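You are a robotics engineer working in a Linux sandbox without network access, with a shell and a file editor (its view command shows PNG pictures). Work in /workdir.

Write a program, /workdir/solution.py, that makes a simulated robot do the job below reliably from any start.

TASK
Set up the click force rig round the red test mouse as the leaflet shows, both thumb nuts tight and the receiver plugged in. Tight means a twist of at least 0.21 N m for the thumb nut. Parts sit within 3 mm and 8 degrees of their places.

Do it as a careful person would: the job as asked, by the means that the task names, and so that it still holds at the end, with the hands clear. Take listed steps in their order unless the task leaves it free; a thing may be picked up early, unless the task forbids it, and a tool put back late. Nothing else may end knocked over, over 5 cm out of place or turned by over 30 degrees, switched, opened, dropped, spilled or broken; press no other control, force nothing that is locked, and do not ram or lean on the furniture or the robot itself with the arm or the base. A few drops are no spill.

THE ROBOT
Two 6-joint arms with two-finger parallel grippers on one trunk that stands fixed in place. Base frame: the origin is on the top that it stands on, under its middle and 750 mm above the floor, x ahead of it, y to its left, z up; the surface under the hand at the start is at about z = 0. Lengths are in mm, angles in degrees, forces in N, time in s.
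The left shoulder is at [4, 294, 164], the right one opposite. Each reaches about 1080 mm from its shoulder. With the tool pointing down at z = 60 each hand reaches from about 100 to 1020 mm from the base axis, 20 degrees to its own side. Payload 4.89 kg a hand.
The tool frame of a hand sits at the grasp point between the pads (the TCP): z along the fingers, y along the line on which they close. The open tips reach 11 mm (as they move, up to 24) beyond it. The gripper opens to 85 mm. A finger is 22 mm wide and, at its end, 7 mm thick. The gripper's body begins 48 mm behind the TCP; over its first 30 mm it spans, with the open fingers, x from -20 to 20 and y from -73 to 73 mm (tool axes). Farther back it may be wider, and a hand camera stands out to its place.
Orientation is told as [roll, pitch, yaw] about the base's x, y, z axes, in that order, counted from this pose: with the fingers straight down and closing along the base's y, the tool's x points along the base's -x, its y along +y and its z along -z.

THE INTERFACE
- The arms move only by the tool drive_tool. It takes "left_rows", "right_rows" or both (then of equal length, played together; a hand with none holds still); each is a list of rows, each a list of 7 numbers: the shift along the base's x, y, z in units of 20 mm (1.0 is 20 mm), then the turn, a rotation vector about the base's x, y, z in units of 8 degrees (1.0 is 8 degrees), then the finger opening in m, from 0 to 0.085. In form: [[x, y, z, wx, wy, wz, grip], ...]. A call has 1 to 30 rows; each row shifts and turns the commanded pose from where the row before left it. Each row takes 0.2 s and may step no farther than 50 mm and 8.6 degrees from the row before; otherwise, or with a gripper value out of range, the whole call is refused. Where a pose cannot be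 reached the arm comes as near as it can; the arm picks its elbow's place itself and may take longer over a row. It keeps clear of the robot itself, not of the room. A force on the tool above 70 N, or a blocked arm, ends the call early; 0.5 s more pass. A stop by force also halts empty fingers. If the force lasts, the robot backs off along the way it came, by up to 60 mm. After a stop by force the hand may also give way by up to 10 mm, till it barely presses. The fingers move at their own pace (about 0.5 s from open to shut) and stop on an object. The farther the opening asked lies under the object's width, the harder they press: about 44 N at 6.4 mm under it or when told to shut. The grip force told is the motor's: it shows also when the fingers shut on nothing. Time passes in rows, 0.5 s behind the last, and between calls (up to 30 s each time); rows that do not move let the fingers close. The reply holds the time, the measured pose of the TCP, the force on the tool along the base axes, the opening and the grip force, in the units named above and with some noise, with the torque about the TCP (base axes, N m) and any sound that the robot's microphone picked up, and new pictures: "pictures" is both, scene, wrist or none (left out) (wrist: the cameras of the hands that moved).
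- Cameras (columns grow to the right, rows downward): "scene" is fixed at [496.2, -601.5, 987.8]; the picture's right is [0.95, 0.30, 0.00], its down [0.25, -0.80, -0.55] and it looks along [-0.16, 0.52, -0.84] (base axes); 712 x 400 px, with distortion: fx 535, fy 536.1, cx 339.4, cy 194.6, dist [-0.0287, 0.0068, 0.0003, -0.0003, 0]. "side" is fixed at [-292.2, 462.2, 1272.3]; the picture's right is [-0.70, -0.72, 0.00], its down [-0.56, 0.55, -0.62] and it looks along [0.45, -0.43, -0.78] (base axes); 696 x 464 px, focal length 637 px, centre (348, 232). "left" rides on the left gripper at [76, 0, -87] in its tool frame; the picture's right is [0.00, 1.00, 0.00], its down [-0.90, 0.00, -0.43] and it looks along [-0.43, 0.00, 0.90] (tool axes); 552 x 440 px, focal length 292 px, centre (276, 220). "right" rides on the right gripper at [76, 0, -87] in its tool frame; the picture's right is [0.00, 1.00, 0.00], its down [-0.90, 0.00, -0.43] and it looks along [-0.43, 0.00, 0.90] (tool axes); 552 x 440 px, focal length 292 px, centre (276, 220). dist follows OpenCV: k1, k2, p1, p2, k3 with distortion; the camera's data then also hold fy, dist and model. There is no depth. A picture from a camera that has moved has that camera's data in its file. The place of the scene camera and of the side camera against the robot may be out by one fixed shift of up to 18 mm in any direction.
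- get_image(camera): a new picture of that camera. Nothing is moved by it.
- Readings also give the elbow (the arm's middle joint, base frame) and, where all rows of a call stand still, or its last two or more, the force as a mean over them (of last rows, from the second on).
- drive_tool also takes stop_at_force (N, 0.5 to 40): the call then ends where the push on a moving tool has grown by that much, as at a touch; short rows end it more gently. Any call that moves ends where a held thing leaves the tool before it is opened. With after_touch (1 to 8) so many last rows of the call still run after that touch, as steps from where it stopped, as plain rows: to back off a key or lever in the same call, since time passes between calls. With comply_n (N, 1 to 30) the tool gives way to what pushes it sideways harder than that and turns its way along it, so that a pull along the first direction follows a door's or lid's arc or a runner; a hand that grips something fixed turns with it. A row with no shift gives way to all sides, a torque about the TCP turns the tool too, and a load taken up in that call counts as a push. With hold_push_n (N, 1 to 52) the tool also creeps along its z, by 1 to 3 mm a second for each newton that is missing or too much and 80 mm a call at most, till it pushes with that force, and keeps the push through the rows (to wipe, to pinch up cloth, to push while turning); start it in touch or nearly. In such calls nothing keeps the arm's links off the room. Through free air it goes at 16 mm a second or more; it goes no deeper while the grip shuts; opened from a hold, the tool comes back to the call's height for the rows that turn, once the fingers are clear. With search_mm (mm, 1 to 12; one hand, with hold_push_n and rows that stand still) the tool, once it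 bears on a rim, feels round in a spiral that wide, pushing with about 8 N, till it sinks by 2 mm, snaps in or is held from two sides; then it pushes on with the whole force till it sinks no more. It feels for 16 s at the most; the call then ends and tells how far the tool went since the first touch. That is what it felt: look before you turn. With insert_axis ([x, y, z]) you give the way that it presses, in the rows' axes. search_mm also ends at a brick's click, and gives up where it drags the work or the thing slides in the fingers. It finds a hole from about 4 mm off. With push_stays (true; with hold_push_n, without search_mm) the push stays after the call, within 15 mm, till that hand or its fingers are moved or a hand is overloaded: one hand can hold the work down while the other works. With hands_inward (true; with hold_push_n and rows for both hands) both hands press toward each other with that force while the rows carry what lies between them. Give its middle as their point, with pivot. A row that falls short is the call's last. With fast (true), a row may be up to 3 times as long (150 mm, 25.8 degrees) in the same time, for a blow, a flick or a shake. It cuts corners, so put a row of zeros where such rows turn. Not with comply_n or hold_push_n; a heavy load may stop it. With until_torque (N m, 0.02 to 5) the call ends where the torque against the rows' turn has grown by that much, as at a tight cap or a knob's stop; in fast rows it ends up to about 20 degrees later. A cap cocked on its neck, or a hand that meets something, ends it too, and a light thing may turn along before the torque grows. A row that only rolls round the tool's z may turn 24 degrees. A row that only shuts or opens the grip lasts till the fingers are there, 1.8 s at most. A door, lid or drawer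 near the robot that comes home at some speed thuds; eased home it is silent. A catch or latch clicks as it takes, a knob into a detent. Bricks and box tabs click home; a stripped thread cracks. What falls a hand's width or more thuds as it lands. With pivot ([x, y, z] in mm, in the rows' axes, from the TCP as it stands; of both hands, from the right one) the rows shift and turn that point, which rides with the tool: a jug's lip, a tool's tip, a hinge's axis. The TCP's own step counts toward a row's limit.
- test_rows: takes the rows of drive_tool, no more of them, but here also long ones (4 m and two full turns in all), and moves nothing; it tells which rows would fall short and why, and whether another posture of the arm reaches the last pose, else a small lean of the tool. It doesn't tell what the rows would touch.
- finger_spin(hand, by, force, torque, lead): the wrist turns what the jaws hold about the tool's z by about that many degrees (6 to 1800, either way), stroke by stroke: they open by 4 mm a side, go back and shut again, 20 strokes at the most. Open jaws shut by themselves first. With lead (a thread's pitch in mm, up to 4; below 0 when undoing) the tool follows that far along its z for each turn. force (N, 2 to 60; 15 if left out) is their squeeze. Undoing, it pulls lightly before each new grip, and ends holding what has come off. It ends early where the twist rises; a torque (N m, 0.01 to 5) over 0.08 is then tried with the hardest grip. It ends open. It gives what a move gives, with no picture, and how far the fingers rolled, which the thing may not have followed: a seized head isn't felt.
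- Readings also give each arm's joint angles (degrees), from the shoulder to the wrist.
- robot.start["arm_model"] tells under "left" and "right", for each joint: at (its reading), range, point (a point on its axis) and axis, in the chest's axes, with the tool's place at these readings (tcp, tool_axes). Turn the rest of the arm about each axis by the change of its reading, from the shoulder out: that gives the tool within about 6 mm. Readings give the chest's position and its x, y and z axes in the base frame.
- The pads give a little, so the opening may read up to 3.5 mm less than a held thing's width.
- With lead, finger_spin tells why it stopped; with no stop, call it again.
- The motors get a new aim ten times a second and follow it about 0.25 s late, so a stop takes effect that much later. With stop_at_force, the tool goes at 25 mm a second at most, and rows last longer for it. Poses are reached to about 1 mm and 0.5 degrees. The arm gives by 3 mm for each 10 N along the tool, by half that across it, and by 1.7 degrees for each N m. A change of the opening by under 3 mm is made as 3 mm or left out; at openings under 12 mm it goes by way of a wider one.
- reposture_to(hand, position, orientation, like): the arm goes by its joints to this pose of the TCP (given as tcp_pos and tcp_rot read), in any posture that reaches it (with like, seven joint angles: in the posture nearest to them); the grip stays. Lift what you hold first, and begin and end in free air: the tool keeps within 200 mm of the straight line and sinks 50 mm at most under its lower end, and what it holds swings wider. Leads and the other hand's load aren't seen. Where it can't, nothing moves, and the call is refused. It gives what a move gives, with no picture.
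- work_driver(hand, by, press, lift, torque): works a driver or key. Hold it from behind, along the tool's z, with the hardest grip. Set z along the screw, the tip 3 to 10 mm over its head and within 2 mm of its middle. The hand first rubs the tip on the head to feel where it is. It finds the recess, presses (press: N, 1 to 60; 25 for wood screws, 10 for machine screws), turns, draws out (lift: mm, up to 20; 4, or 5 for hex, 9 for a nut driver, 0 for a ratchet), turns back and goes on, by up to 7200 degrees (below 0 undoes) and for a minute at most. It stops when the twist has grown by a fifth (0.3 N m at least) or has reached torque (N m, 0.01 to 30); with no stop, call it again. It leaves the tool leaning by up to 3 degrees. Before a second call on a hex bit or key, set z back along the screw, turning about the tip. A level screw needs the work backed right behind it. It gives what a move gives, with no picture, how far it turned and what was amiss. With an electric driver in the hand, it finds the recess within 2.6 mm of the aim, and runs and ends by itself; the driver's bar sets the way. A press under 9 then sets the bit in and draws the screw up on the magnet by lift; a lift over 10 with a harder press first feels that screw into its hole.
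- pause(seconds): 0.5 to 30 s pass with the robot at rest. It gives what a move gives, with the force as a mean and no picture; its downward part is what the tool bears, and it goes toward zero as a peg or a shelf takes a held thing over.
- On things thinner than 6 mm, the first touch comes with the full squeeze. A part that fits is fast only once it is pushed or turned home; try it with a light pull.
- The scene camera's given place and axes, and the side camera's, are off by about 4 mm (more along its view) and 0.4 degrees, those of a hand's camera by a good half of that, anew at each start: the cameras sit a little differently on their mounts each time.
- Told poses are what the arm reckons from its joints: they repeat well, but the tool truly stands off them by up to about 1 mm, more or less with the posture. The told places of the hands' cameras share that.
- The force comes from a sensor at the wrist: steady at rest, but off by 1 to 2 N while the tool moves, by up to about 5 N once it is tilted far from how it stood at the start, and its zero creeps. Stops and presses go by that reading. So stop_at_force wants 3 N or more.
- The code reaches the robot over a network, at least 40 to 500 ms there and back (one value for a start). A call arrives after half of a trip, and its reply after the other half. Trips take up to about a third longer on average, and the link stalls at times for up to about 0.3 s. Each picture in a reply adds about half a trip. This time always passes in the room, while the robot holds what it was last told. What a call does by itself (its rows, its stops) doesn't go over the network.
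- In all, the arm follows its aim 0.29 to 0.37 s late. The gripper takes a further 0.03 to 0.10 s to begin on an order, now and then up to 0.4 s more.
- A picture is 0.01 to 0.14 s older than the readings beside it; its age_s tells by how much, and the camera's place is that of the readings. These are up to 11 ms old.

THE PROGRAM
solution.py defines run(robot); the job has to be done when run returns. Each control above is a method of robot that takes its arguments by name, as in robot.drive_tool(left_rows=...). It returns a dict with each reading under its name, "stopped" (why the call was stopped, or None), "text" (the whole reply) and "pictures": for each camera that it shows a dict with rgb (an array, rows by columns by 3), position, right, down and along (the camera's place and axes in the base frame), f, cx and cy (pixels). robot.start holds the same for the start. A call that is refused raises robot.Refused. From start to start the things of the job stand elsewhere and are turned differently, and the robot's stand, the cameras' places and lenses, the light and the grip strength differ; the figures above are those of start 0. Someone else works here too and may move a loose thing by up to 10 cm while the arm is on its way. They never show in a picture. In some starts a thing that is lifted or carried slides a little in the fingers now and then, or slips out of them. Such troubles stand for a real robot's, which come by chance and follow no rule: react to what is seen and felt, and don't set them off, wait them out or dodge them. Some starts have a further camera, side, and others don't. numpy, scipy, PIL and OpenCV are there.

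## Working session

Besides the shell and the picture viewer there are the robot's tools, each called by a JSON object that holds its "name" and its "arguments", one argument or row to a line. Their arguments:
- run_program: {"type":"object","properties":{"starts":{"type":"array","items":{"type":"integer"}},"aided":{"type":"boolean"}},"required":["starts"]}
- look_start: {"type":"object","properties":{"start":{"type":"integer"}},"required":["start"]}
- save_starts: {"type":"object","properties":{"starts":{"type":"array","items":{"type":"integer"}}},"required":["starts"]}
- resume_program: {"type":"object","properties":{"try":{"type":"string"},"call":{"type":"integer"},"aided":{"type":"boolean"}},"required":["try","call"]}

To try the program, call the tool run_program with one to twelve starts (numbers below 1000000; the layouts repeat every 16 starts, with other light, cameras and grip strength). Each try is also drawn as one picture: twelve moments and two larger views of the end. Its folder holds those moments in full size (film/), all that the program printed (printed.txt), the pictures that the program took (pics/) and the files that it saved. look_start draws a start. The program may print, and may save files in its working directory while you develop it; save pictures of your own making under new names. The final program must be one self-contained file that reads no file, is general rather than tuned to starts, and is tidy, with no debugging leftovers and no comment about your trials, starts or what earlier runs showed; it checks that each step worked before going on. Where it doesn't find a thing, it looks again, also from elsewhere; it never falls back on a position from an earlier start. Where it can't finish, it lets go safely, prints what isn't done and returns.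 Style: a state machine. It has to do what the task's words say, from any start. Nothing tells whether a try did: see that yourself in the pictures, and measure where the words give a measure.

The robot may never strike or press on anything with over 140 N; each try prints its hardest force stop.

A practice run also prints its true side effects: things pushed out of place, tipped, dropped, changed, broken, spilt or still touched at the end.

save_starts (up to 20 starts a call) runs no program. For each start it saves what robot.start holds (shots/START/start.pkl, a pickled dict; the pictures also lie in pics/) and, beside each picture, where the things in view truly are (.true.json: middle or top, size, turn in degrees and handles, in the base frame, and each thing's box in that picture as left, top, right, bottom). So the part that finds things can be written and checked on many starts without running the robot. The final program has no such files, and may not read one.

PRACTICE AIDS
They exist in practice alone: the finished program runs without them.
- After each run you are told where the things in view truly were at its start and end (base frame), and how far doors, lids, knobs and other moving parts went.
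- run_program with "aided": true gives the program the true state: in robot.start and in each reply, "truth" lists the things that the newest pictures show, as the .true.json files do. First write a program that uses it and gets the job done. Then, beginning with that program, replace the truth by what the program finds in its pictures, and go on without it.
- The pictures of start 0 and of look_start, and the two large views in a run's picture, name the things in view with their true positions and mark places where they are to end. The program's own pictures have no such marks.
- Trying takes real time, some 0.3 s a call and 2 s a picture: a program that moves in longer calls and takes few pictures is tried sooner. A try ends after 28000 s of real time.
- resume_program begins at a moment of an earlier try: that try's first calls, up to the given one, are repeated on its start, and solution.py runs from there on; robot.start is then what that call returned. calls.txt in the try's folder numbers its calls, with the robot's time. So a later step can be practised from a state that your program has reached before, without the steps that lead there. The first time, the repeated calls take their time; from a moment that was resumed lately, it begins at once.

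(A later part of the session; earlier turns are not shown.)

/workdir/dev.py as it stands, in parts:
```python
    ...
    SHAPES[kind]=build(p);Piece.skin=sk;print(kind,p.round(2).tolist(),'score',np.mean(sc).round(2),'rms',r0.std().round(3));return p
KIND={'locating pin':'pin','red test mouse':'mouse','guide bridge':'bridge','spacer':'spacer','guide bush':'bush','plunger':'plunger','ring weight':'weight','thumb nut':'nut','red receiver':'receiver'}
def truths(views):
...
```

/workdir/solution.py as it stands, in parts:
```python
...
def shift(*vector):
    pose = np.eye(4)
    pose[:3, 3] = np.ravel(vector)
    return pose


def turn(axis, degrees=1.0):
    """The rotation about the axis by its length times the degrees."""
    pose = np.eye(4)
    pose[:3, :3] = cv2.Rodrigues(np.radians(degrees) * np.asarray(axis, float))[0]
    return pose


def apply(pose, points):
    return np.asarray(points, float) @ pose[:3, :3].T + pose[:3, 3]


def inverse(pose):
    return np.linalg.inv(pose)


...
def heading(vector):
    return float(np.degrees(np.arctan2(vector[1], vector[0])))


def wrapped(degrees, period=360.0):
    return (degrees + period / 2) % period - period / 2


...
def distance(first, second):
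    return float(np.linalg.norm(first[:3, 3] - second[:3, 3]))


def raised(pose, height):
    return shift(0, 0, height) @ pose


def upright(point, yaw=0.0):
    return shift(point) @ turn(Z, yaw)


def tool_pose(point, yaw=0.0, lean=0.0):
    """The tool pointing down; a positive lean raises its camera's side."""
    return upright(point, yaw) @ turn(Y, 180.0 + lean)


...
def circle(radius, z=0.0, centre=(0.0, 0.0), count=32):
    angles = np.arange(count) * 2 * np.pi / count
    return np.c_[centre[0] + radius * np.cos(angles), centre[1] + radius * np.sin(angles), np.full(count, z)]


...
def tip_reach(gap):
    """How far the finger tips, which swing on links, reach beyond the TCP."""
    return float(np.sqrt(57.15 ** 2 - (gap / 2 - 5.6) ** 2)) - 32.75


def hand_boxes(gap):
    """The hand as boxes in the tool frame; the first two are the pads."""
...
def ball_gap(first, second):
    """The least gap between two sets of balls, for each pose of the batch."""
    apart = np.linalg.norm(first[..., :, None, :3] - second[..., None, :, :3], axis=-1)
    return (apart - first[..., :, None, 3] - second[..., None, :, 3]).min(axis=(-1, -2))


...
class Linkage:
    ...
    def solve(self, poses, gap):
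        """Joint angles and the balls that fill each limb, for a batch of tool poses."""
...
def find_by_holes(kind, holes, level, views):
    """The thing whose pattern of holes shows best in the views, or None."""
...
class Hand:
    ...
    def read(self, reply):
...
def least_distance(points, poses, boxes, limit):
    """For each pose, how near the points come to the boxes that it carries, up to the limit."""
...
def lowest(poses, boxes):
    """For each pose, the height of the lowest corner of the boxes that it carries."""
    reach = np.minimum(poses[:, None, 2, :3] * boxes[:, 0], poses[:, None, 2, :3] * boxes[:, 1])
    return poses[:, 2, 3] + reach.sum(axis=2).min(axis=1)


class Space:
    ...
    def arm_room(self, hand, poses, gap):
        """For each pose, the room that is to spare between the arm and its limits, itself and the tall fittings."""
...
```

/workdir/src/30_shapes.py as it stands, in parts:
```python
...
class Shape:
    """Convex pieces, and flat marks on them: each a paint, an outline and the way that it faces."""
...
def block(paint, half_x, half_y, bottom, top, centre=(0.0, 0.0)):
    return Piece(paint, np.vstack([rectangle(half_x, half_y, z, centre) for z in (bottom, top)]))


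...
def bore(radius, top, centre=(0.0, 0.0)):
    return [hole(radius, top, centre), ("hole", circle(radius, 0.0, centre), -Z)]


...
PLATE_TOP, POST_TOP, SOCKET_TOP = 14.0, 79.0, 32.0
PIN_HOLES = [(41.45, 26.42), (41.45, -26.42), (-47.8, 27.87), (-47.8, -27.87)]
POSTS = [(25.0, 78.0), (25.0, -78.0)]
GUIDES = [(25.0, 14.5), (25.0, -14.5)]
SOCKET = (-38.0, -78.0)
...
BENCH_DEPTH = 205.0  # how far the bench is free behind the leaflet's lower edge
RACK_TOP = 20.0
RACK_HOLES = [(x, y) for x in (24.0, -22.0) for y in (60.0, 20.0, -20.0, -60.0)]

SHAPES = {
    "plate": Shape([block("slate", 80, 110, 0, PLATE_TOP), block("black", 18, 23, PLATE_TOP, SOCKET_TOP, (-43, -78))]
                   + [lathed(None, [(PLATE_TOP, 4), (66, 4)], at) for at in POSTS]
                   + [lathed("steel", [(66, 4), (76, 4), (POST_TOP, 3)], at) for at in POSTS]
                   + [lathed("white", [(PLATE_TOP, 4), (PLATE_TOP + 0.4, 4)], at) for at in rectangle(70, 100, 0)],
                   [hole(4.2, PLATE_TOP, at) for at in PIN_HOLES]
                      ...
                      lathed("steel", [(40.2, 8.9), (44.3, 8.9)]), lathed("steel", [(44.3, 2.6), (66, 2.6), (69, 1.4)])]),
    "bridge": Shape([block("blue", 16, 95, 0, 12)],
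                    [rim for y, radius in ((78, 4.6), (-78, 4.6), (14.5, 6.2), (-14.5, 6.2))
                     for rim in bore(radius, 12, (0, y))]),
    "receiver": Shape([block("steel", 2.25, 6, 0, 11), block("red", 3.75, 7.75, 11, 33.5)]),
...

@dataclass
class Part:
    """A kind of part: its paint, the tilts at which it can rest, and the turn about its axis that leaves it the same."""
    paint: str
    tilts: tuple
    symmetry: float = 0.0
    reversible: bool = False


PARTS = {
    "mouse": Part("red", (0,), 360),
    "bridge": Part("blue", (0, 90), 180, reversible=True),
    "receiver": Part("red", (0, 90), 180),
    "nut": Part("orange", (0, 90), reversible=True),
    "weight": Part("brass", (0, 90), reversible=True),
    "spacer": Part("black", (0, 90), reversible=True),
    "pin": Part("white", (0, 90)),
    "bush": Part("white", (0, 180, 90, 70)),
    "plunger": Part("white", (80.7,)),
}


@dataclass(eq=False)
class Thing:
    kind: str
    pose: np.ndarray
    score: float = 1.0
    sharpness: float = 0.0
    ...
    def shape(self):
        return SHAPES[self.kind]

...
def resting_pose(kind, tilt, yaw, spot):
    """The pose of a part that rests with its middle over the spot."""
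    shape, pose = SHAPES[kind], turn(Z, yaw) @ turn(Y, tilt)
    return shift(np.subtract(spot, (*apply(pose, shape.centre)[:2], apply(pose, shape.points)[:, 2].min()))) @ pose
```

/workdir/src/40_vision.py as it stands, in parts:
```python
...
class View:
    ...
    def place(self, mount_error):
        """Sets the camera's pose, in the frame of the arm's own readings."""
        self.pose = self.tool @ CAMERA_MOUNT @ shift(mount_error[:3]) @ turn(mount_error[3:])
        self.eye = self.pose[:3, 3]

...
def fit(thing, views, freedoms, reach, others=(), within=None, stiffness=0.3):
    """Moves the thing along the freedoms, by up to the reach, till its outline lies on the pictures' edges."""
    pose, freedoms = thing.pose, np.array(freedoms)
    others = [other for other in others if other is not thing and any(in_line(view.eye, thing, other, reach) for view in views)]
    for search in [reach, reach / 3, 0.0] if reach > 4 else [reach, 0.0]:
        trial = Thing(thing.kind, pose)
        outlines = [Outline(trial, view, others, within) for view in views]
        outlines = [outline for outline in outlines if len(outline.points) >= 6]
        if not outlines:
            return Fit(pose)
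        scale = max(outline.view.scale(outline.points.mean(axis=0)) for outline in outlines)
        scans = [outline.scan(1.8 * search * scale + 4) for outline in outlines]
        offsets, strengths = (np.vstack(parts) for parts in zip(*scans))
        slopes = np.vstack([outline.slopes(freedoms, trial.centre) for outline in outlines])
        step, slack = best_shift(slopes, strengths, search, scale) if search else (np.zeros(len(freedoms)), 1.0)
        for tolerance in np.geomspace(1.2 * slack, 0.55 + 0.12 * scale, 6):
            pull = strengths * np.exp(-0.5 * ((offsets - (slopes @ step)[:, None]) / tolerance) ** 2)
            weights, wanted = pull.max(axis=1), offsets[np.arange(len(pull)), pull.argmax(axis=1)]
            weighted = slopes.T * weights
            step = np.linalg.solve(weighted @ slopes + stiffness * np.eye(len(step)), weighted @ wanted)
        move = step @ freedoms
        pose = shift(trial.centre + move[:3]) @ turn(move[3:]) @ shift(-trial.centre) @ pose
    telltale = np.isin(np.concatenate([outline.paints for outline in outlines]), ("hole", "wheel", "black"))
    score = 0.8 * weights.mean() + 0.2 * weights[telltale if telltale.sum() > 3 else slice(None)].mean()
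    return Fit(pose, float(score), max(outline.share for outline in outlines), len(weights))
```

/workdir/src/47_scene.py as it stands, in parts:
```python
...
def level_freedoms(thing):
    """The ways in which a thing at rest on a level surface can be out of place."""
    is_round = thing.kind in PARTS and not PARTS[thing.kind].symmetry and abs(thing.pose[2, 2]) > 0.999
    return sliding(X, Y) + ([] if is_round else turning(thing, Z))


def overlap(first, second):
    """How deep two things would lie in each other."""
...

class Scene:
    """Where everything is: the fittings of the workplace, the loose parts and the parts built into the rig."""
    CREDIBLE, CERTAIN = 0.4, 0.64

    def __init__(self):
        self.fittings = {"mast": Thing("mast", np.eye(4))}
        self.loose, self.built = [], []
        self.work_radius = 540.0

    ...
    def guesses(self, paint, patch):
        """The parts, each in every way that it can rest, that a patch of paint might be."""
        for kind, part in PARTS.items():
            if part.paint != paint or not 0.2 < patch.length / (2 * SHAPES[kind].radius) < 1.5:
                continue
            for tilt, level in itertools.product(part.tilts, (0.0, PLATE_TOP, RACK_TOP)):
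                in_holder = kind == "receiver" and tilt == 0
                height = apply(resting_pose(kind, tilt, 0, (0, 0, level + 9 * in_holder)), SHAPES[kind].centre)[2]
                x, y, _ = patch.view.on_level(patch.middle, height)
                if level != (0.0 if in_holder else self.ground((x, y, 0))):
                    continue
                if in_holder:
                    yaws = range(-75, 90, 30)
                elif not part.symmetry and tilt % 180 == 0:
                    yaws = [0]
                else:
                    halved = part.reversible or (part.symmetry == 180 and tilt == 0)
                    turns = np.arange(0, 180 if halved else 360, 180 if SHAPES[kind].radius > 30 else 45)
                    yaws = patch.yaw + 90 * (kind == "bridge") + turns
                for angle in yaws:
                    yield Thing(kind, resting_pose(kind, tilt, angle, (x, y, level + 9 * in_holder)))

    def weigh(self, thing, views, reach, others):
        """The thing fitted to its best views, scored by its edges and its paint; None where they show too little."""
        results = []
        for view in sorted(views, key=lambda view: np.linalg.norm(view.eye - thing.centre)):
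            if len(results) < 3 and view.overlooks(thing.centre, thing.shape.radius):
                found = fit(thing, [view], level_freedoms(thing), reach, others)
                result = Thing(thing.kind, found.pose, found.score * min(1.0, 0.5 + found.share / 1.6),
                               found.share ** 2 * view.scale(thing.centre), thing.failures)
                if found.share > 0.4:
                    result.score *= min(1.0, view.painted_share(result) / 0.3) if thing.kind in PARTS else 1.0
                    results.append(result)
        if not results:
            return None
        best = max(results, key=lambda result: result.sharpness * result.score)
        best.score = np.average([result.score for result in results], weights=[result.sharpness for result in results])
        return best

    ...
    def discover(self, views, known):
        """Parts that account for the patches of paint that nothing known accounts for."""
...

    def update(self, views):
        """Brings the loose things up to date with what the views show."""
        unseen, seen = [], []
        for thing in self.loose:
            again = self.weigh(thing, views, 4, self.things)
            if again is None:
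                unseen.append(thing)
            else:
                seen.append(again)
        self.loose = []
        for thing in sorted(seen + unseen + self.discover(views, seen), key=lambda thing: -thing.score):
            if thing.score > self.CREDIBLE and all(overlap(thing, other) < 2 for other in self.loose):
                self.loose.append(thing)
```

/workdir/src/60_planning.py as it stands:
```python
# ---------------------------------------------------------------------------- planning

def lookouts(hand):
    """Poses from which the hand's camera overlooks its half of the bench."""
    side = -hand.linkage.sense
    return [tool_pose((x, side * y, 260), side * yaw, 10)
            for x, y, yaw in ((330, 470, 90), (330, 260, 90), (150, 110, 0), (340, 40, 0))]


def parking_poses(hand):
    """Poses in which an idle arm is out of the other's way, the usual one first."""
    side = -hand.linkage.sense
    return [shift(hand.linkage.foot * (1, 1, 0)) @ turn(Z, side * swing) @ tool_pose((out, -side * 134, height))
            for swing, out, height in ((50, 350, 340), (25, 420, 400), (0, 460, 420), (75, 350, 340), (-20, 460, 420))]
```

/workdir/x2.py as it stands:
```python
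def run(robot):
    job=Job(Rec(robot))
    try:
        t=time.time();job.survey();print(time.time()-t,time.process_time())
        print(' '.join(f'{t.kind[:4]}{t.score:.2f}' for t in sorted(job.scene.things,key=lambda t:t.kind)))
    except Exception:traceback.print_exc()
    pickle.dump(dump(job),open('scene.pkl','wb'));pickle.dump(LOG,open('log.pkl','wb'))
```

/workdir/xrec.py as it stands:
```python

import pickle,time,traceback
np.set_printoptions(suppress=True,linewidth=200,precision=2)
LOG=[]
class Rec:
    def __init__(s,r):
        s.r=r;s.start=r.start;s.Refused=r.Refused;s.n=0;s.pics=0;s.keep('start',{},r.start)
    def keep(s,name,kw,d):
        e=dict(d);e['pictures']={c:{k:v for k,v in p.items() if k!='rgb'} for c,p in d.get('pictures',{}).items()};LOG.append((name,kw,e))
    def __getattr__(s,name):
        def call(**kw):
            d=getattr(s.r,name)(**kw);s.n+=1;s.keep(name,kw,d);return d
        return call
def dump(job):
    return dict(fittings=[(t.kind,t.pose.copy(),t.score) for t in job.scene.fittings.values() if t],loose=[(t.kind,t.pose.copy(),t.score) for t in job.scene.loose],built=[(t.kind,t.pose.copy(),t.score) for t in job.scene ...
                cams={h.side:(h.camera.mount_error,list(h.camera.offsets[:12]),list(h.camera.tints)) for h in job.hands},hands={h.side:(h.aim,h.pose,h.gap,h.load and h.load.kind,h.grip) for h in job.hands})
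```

View /workdir/v/a.png

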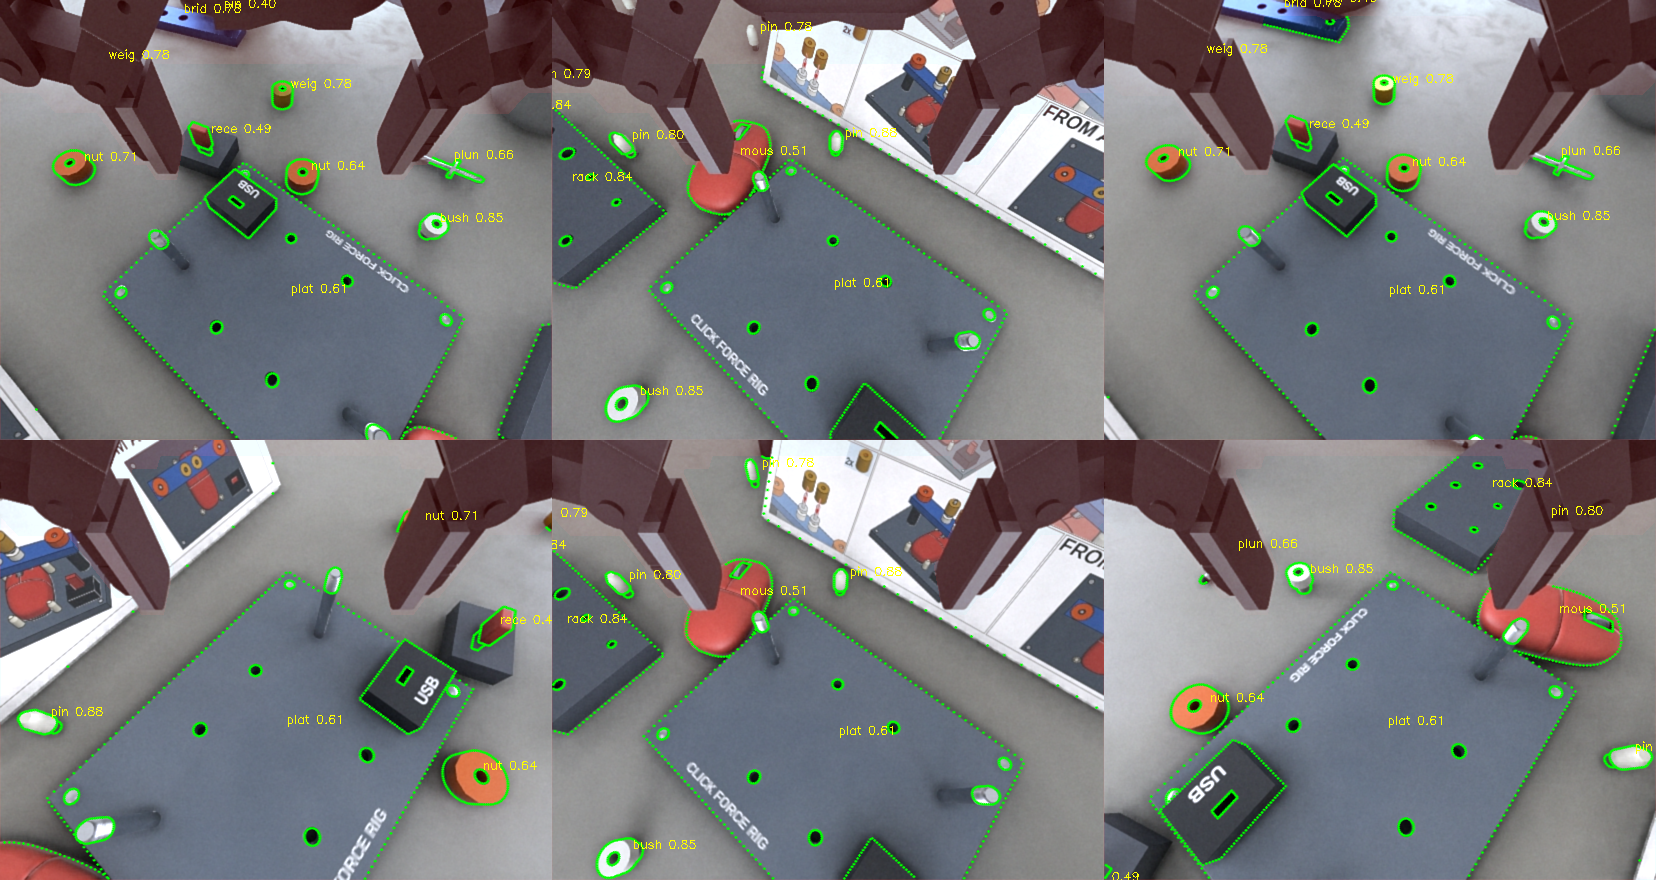

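```bash
cd /workdir && python - <<'E'
s=open('src/30_shapes.py').read()
a=s.index('@dataclass\nclass Part');b=s.index('@dataclass(eq=False)')
s=s[:a]+'''@dataclass
class Part:
    """What there is to know about a kind of part, apart from its shape."""
    paint: str
    tilts: tuple  # at which it can rest on a level surface
    width: float  # between the pads
    band: tuple  # the stretch of its axis that the pads should hold
    sunk: float  # the height on it that the pads have to stay above when it is seated
    flat: float = 0.0  # half the length of the faces that the pads hold; 0 for a round part
    symmetry: float = 0.0  # the turn about its axis that leaves it the same; 0 for any
    reversible: bool = False  # the same upside down


PARTS = {
    "mouse": Part("red", (0,), 56.0, (10, 20), 4, flat=10, symmetry=360),
    "bridge": Part("blue", (0,), 32.0, (2, 12), 1, flat=10, symmetry=180, reversible=True),
    "receiver": Part("red", (0, 90), 15.5, (17, 33), 12, flat=3.5, symmetry=180),
    "nut": Part("orange", (0, 90), 29.5, (4, 15), 2, reversible=True),
    "weight": Part("brass", (0, 90), 22.0, (4, 18), 0, reversible=True),
    "spacer": Part("black", (0, 90), 20.0, (23, 40), 0, reversible=True),
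    "pin": Part("white", (0, 90), 12.0, (11, 23), 10),
    "bush": Part("white", (0, 180, 90, 70), 19.0, (10, 20), 10),
    "plunger": Part("white", (80.7,), 6.0, (46, 66), 44.3),
}


'''+s[b:]
s=s.replace('''    "bridge": Shape([block("blue", 16, 95, 0, 12)],
                    [rim for y, radius in ((78, 4.6), (-78, 4.6), (14.5, 6.2), (-14.5, 6.2))
                     for rim in bore(radius, 12, (0, y))]),''','''    "bridge": Shape([block("blue", 95, 16, 0, 12)],
                    [rim for x, radius in ((78, 4.6), (-78, 4.6), (14.5, 6.2), (-14.5, 6.2))
                     for rim in bore(radius, 12, (x, 0))]),''')
s=s.replace('RACK_TOP = 20.0\n','HOLDER_FLOOR = 9.0\nRACK_TOP = 20.0\n')
open('src/30_shapes.py','w').write(s)

s=open('src/40_vision.py').read()
s=s.replace('''    telltale = np.isin''','''    weights = (strengths * np.exp(-0.5 * ((offsets - (slopes @ step)[:, None]) / (0.45 + 0.27 * scale)) ** 2)).max(axis=1)
    telltale = np.isin''')
open('src/40_vision.py','w').write(s)

s=open('src/47_scene.py').read()
s=s.replace('patch.yaw + 90 * (kind == "bridge") + turns','patch.yaw + turns').replace('level + 9 * in_holder','level + HOLDER_FLOOR * in_holder')
s=s.replace('''class Scene:''','''def holder_under(thing):
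    """The holder, in a list, where the thing is the receiver standing in it."""
    stands = thing.kind == "receiver" and thing.tilt < 1 and abs(thing.pose[2, 3] - HOLDER_FLOOR) < 1
    return [Thing("holder", raised(thing.pose, -HOLDER_FLOOR))] if stands else []


class Scene:''')
s=s.replace("found = fit(thing, [view], level_freedoms(thing), reach, others)","found = fit(thing, [view], level_freedoms(thing), reach, others + holder_under(thing))")
a=s.index('    def update')
s=s[:a]+'''    def update(self, views):
        """Brings the loose things up to date with what the views show."""
        rack = self.fittings.get("rack")
        again = rack and self.weigh(rack, views, 4, self.things)
        if rack is None or (again and again.score < 0.3):
            rack = find_by_holes("rack", RACK_HOLES, RACK_TOP, views) or rack
        if rack:
            self.fittings["rack"] = rack

        unseen, seen = [], []
        for thing in self.loose:
            again = self.weigh(thing, views, 4, self.things)
            if again is None or (again.sharpness < 0.55 and again.score < thing.score):
                unseen.append(thing)
            else:
                seen.append(again)
        ranked = sorted(seen + unseen + self.discover(views, seen), key=lambda thing: -thing.score)
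        self.loose = []
        for thing in ranked:
            if thing.score > self.CREDIBLE and all(overlap(thing, other) < 2 for other in self.loose):
                self.loose.append(thing)
        for thing in reversed(self.loose):
            for holder in holder_under(thing):
                self.fittings["holder"] = self.weigh(holder, views, 6, [thing]) or holder

    def nearest(self, thing, within):
        """The loose part of the same kind that is now about where the thing was, or None."""
        apart = {other: np.linalg.norm(other.centre - thing.centre) for other in self.loose if other.kind == thing.kind}
        return min((other for other in apart if apart[other] < within), key=apart.get, default=None)


'''
open('src/47_scene.py','w').write(s)
E
cat >> src/60_planning.py <<'E'
@dataclass(eq=False)
class Step:
    """One part's place in the rig's frame, how far it slides down to get there, and the step whose part guides it."""
    name: str
    kind: str
    seat: np.ndarray
    depth: float
    guide: "Step" = None
    part: Thing = None
    failures: int = 0


def leaflet_steps():
    steps = [Step(f"locating pin {n}", "pin", shift(*at, PLATE_TOP - 9), 9) for n, at in enumerate(PIN_HOLES, 1)]
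    steps += [Step("receiver", "receiver", shift(*SOCKET, SOCKET_TOP - 11), 11),
              Step("mouse", "mouse", shift(-3, 0, PLATE_TOP), 19)]
    steps += [Step(f"spacer {n}", "spacer", shift(*at, PLATE_TOP), POST_TOP - PLATE_TOP) for n, at in enumerate(POSTS, 1)]
    bridge = Step("bridge", "bridge", upright((25, 0, 54), 90), POST_TOP - 54)
    steps += [bridge] + [Step(f"thumb nut {n}", "nut", shift(*at, 66), POST_TOP - 66) for n, at in enumerate(POSTS, 1)]
    guides = [bridge, bridge]
    for name, kind, z, depth in (("guide bush", "bush", 56, 10), ("plunger", "plunger", 40, 36), ("weight", "weight", 84.3, 24.7)):
        guides = [Step(f"{name} {n + 1}", kind, shift(*GUIDES[n], z), depth, guides[n]) for n in range(2)]
        steps += guides
    return steps


@functools.lru_cache(maxsize=None)
def grip_for(kind, angle, floors):
    """The part's pose in the tool frame, and the share of its band that the pads then hold.

    The angle is the tool's lean while the part is upright. Each floor is a lean of the tool and a height above
    the part's lowest point that the pads keep to at this lean.
    """
    part = PARTS[kind]
    attitude, tip = inverse(tool_pose((0, 0, 0), 0, angle)), tip_reach(part.width)
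    face = [(x, 0, z) for x in {-part.flat, 0, part.flat} for z in np.linspace(*part.band, 12)]
    face, body = apply(attitude, face), apply(attitude, SHAPES[kind].points)
    offsets = np.array(list(itertools.product(np.arange(-20, 20.1, 0.5), [0], np.arange(0, 40, 0.5)))) - face.mean(0)
    for lean, height in floors:
        up = tool_pose((0, 0, 0), 0, lean)[2, :3]
        offsets = offsets[tip * up[2] - 11 * abs(up[0]) - (body @ up).min() - offsets @ up >= height]
    if not len(offsets):
        return None, 0.0
    x, _, z = np.moveaxis(face + offsets[:, None], -1, 0)
    held = np.clip(np.minimum(11 - np.abs(x), tip - z), 0, 1).mean(axis=1)
    best = (held - 0.002 * np.abs(x.mean(axis=1)) + 0.001 * z.mean(axis=1)).argmax()
    return shift(offsets[best]) @ attitude, held[best]


def same_poses(kind, pose):
    """The poses that a part in this pose cannot be told from, as far as they have the pads' line about level."""
    part, middle = PARTS[kind], shift(SHAPES[kind].centre)
    if part.reversible and pose[2, 2] < -0.3:
        pose = pose @ middle @ turn(Y, 180) @ inverse(middle)
    poses = [pose] + [pose @ middle @ turn(Y, 180) @ inverse(middle)] * bool(part.reversible and pose[2, 2] < 0.3)
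    if part.symmetry or abs(pose[2, 2]) > 0.995:
        return [pose @ turn(Z, spin) for pose in poses for spin in np.arange(0, 360, part.symmetry or 15)]
    return [pose @ turn(Z, heading(pose[2]) + spin) for pose in poses for spin in (0, 180)]


def pitch(pose):
    """The turn of a pose about its own y axis, away from upright."""
    return round(float(np.degrees(np.arctan2(-pose[2, 0], pose[2, 2]))))


@dataclass
class Stance:
    """A pose of the tool at a part, the opening of its fingers there, and how awkward that is."""
    pose: np.ndarray
    opening: float
    cost: float


@dataclass
class Plan:
    """How to take a part and where to put it: on its seat, or on the bench to be taken anew."""
    hand: Hand
    thing: Thing
    grip: np.ndarray
    pick: Stance
    put: Stance
    seats: bool
    cost: float


class Planner:
    LEANS = (0, 15, -15, 30, -30, 36, 41, 45, 50, -35, -40)
    HOVER = 58.0

    def __init__(self, scene, space, hands):
        self.scene, self.space, self.hands = scene, space, hands

    def finger_room(self, poses, width, opening, skin):
        """For each pose, how near the hand comes to other things while it comes down and shuts."""
        room = [least_distance(skin, poses, hand_boxes(width), 10.0), 6 * lowest(poses, hand_boxes(opening)[2:])]
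        room += [least_distance(skin, shift(0, 0, lift) @ poses, hand_boxes(opening), 10.0) for lift in (0, 20, 45)]
        room.append(least_distance(skin, poses, hand_boxes(opening)[-6:], 15.0) - 5)
        return np.min(room, axis=0)

    def parking_for(self, hand, poses):
        """For each pose, the poses of the other arm (as it is, then parked) and the room that each leaves."""
        balls = np.concatenate(list(hand.linkage.solve(poses, 40.0)[1].values()), axis=1)
        parks = [hand.other.aim] + parking_poses(hand.other)
        return parks, np.array([ball_gap(balls, hand.other.balls(park)) - 35 for park in parks])

    def stances(self, poses, thing, margins, extra=0.0):
        """For each hand that has one, the best of these poses to take or leave the thing in."""
        poses, width, skin = np.array(poses), PARTS[thing.kind].width, self.space.skin([thing])
        hovers, arm_costs = shift(0, 0, self.HOVER) @ poses, {}
        for hand in self.hands:
            room = np.min([self.space.arm_room(hand, poses, width), self.space.arm_room(hand, hovers, width),
                           np.minimum(self.parking_for(hand, poses)[1], self.parking_for(hand, hovers)[1]).max(0)], axis=0)
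            roll = hand.linkage.solve(poses, width)[0][:, 5]
            arm_costs[hand] = extra + np.where(room > 0, 2 * np.exp(-np.abs(room) / 12), np.inf) + (roll / 200) ** 2
        usable = np.isfinite(np.min(list(arm_costs.values()), axis=0))
        if not usable.any():
            return {}
        openings, costs = [max(width + 2 * margin, 13.0) for margin in margins], []
        for opening in openings:
            room = self.finger_room(poses[usable], width, opening, skin)
            costs.append(np.where(room > 0.7, 12 / (1 + np.abs(room)) - 12 / 11, np.inf) + 0.25 * (openings[0] - opening))
        best = {}
        for hand, arm_cost in arm_costs.items():
            total = np.array(costs) + arm_cost[usable]
            which, where = np.unravel_index(total.argmin(), total.shape)
            if np.isfinite(total.min()):
                best[hand] = Stance(poses[usable][where], openings[which], total.min())
        return best

    def plan_for(self, thing, goals, clearance, seats, extra=None):
        """The best way to bring the thing into one of the goal poses with one grip, or None."""
        part, starts, ends, options = PARTS[thing.kind], {}, {}, []
        for pose in same_poses(thing.kind, thing.pose):
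            starts.setdefault(pitch(pose) % 360, []).append(pose)
        for goal, cost in zip(goals, extra or itertools.repeat(0.0)):
            for pose in same_poses(thing.kind, goal):
                ends.setdefault(pitch(pose) % 360, []).append((pose, cost))
        for start, end, lean, height in itertools.product(starts, ends, self.LEANS, (1.6, PLATE_TOP + 2)):
            angle = wrapped(lean - start)
            put_lean = wrapped(angle + end)
            if -46 <= put_lean <= 56 and not (seats and put_lean and thing.kind in ("nut", "receiver")):
                floors = ((lean, height), (put_lean, clearance)) + ((angle, part.sunk + 1.6),) * (thing.kind == "plunger")
                grip, held = grip_for(thing.kind, angle, floors)
                if held * np.ptp(part.band) > 3:
                    options.append((0.07 * max(abs(lean), abs(put_lean)) + 0.03 * max(-lean, 0) + 5 * (1 - held),
                                    start, end, grip))
        best, tried = None, []
        for cost, start, end, grip in sorted(options, key=lambda option: option[0]):
            if best and best.cost < cost + 0.5:
                break
            if (start, end, grip.tobytes()) in tried:
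                continue
            tried.append((start, end, grip.tobytes()))
            picks = self.stances([pose @ inverse(grip) for pose in starts[start]], thing, (7, 4.5, 2.5))
            poses, costs = (np.array(column) for column in zip(*ends[end]))
            drop = shift(0, 0, max(1 - clearance, 0))
            puts = self.stances(drop @ poses @ inverse(grip), thing, (5, 3), costs) if picks else {}
            for hand in self.hands:
                if hand in picks and hand in puts:
                    total = cost + picks[hand].cost + puts[hand].cost + distance(hand.aim, picks[hand].pose) / 1500
                    if best is None or total < best.cost:
                        best = Plan(hand, thing, grip, picks[hand], puts[hand], seats, total)
        return best

    def free_spots(self, thing):
        """A few places on the bench, far from all things and from each other, where a part can be set down."""
        plate, bodies = self.scene.fittings["plate"], [hand.linkage.foot + circle(150) for hand in self.hands]
        spots = apply(plate.pose, [(x, y, 0) for x in range(-220, 180, 20) for y in range(-380, 400, 20)])
        spots = spots[spots[:, 0] > 110]
        room = cKDTree(np.vstack([self.space.skin([thing]), *bodies])[:, :2]).query(spots[:, :2])[0] - thing.shape.radius
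        merit = np.minimum(room, 70) - 0.08 * np.linalg.norm(spots - plate.centre, axis=1)
        chosen = []
        for index in np.argsort(-merit):
            if room[index] > 12 and len(chosen) < 8 and all(np.linalg.norm(spots[index] - spot) > 70 for spot, _ in chosen):
                chosen.append((spots[index], (merit.max() - merit[index]) / 25))
        return chosen

    def set_down_plan(self, thing, tilt):
        """The best way to set the thing down at this tilt, where a leaning hand can get at it from its top end."""
        goals, costs = [], []
        for spot, cost in self.free_spots(thing):
            for yaw in range(0, 360, 30) if tilt or PARTS[thing.kind].symmetry else [0]:
                follow_up = self.stances([upright(spot, yaw + 180) @ tool_pose((-20, 0, 28), 0, -45),
                                          upright(spot, yaw) @ tool_pose((20, 0, 28), 0, 45)][1:], thing, (7,)) if tilt else None
                if follow_up or not tilt:
                    goals.append(resting_pose(thing.kind, tilt, yaw, spot))
                    costs.append(cost + (min(stance.cost for stance in follow_up.values()) if tilt else 0))
        return self.plan_for(thing, goals, -3.0 if thing.tilt > 135 > tilt else 1.6, False, costs) if goals else None

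    def plan(self, thing, seat):
        """Straight to the seat if that can be done, else to the bench: nearer to upright, or just to a freer place."""
        part = PARTS[thing.kind]
        plan = self.plan_for(thing, [seat], part.sunk + 1.6, True)
        resting = min(part.tilts, key=lambda tilt: abs(tilt - thing.tilt))
        for tilt in dict.fromkeys([90 if resting == 180 else part.tilts[0], resting]):
            plan = plan or self.set_down_plan(thing, tilt)
        return plan


E
cat src/*.py xrec.py x2.py > solution.py; python -c "import solution"; cat > m1.py <<'E'
exec(open('dev.py').read())
T=tool_pose((0,0,0),0,45);print(T[:3,2],T[:3,0]);print(resting_pose('plunger',81,0,(0,0,0))[:3,2])
E
python m1.py
```

```text
[-0.71  0.   -0.71] [-0.71  0.    0.71]
[0.99 0.   0.16]
```

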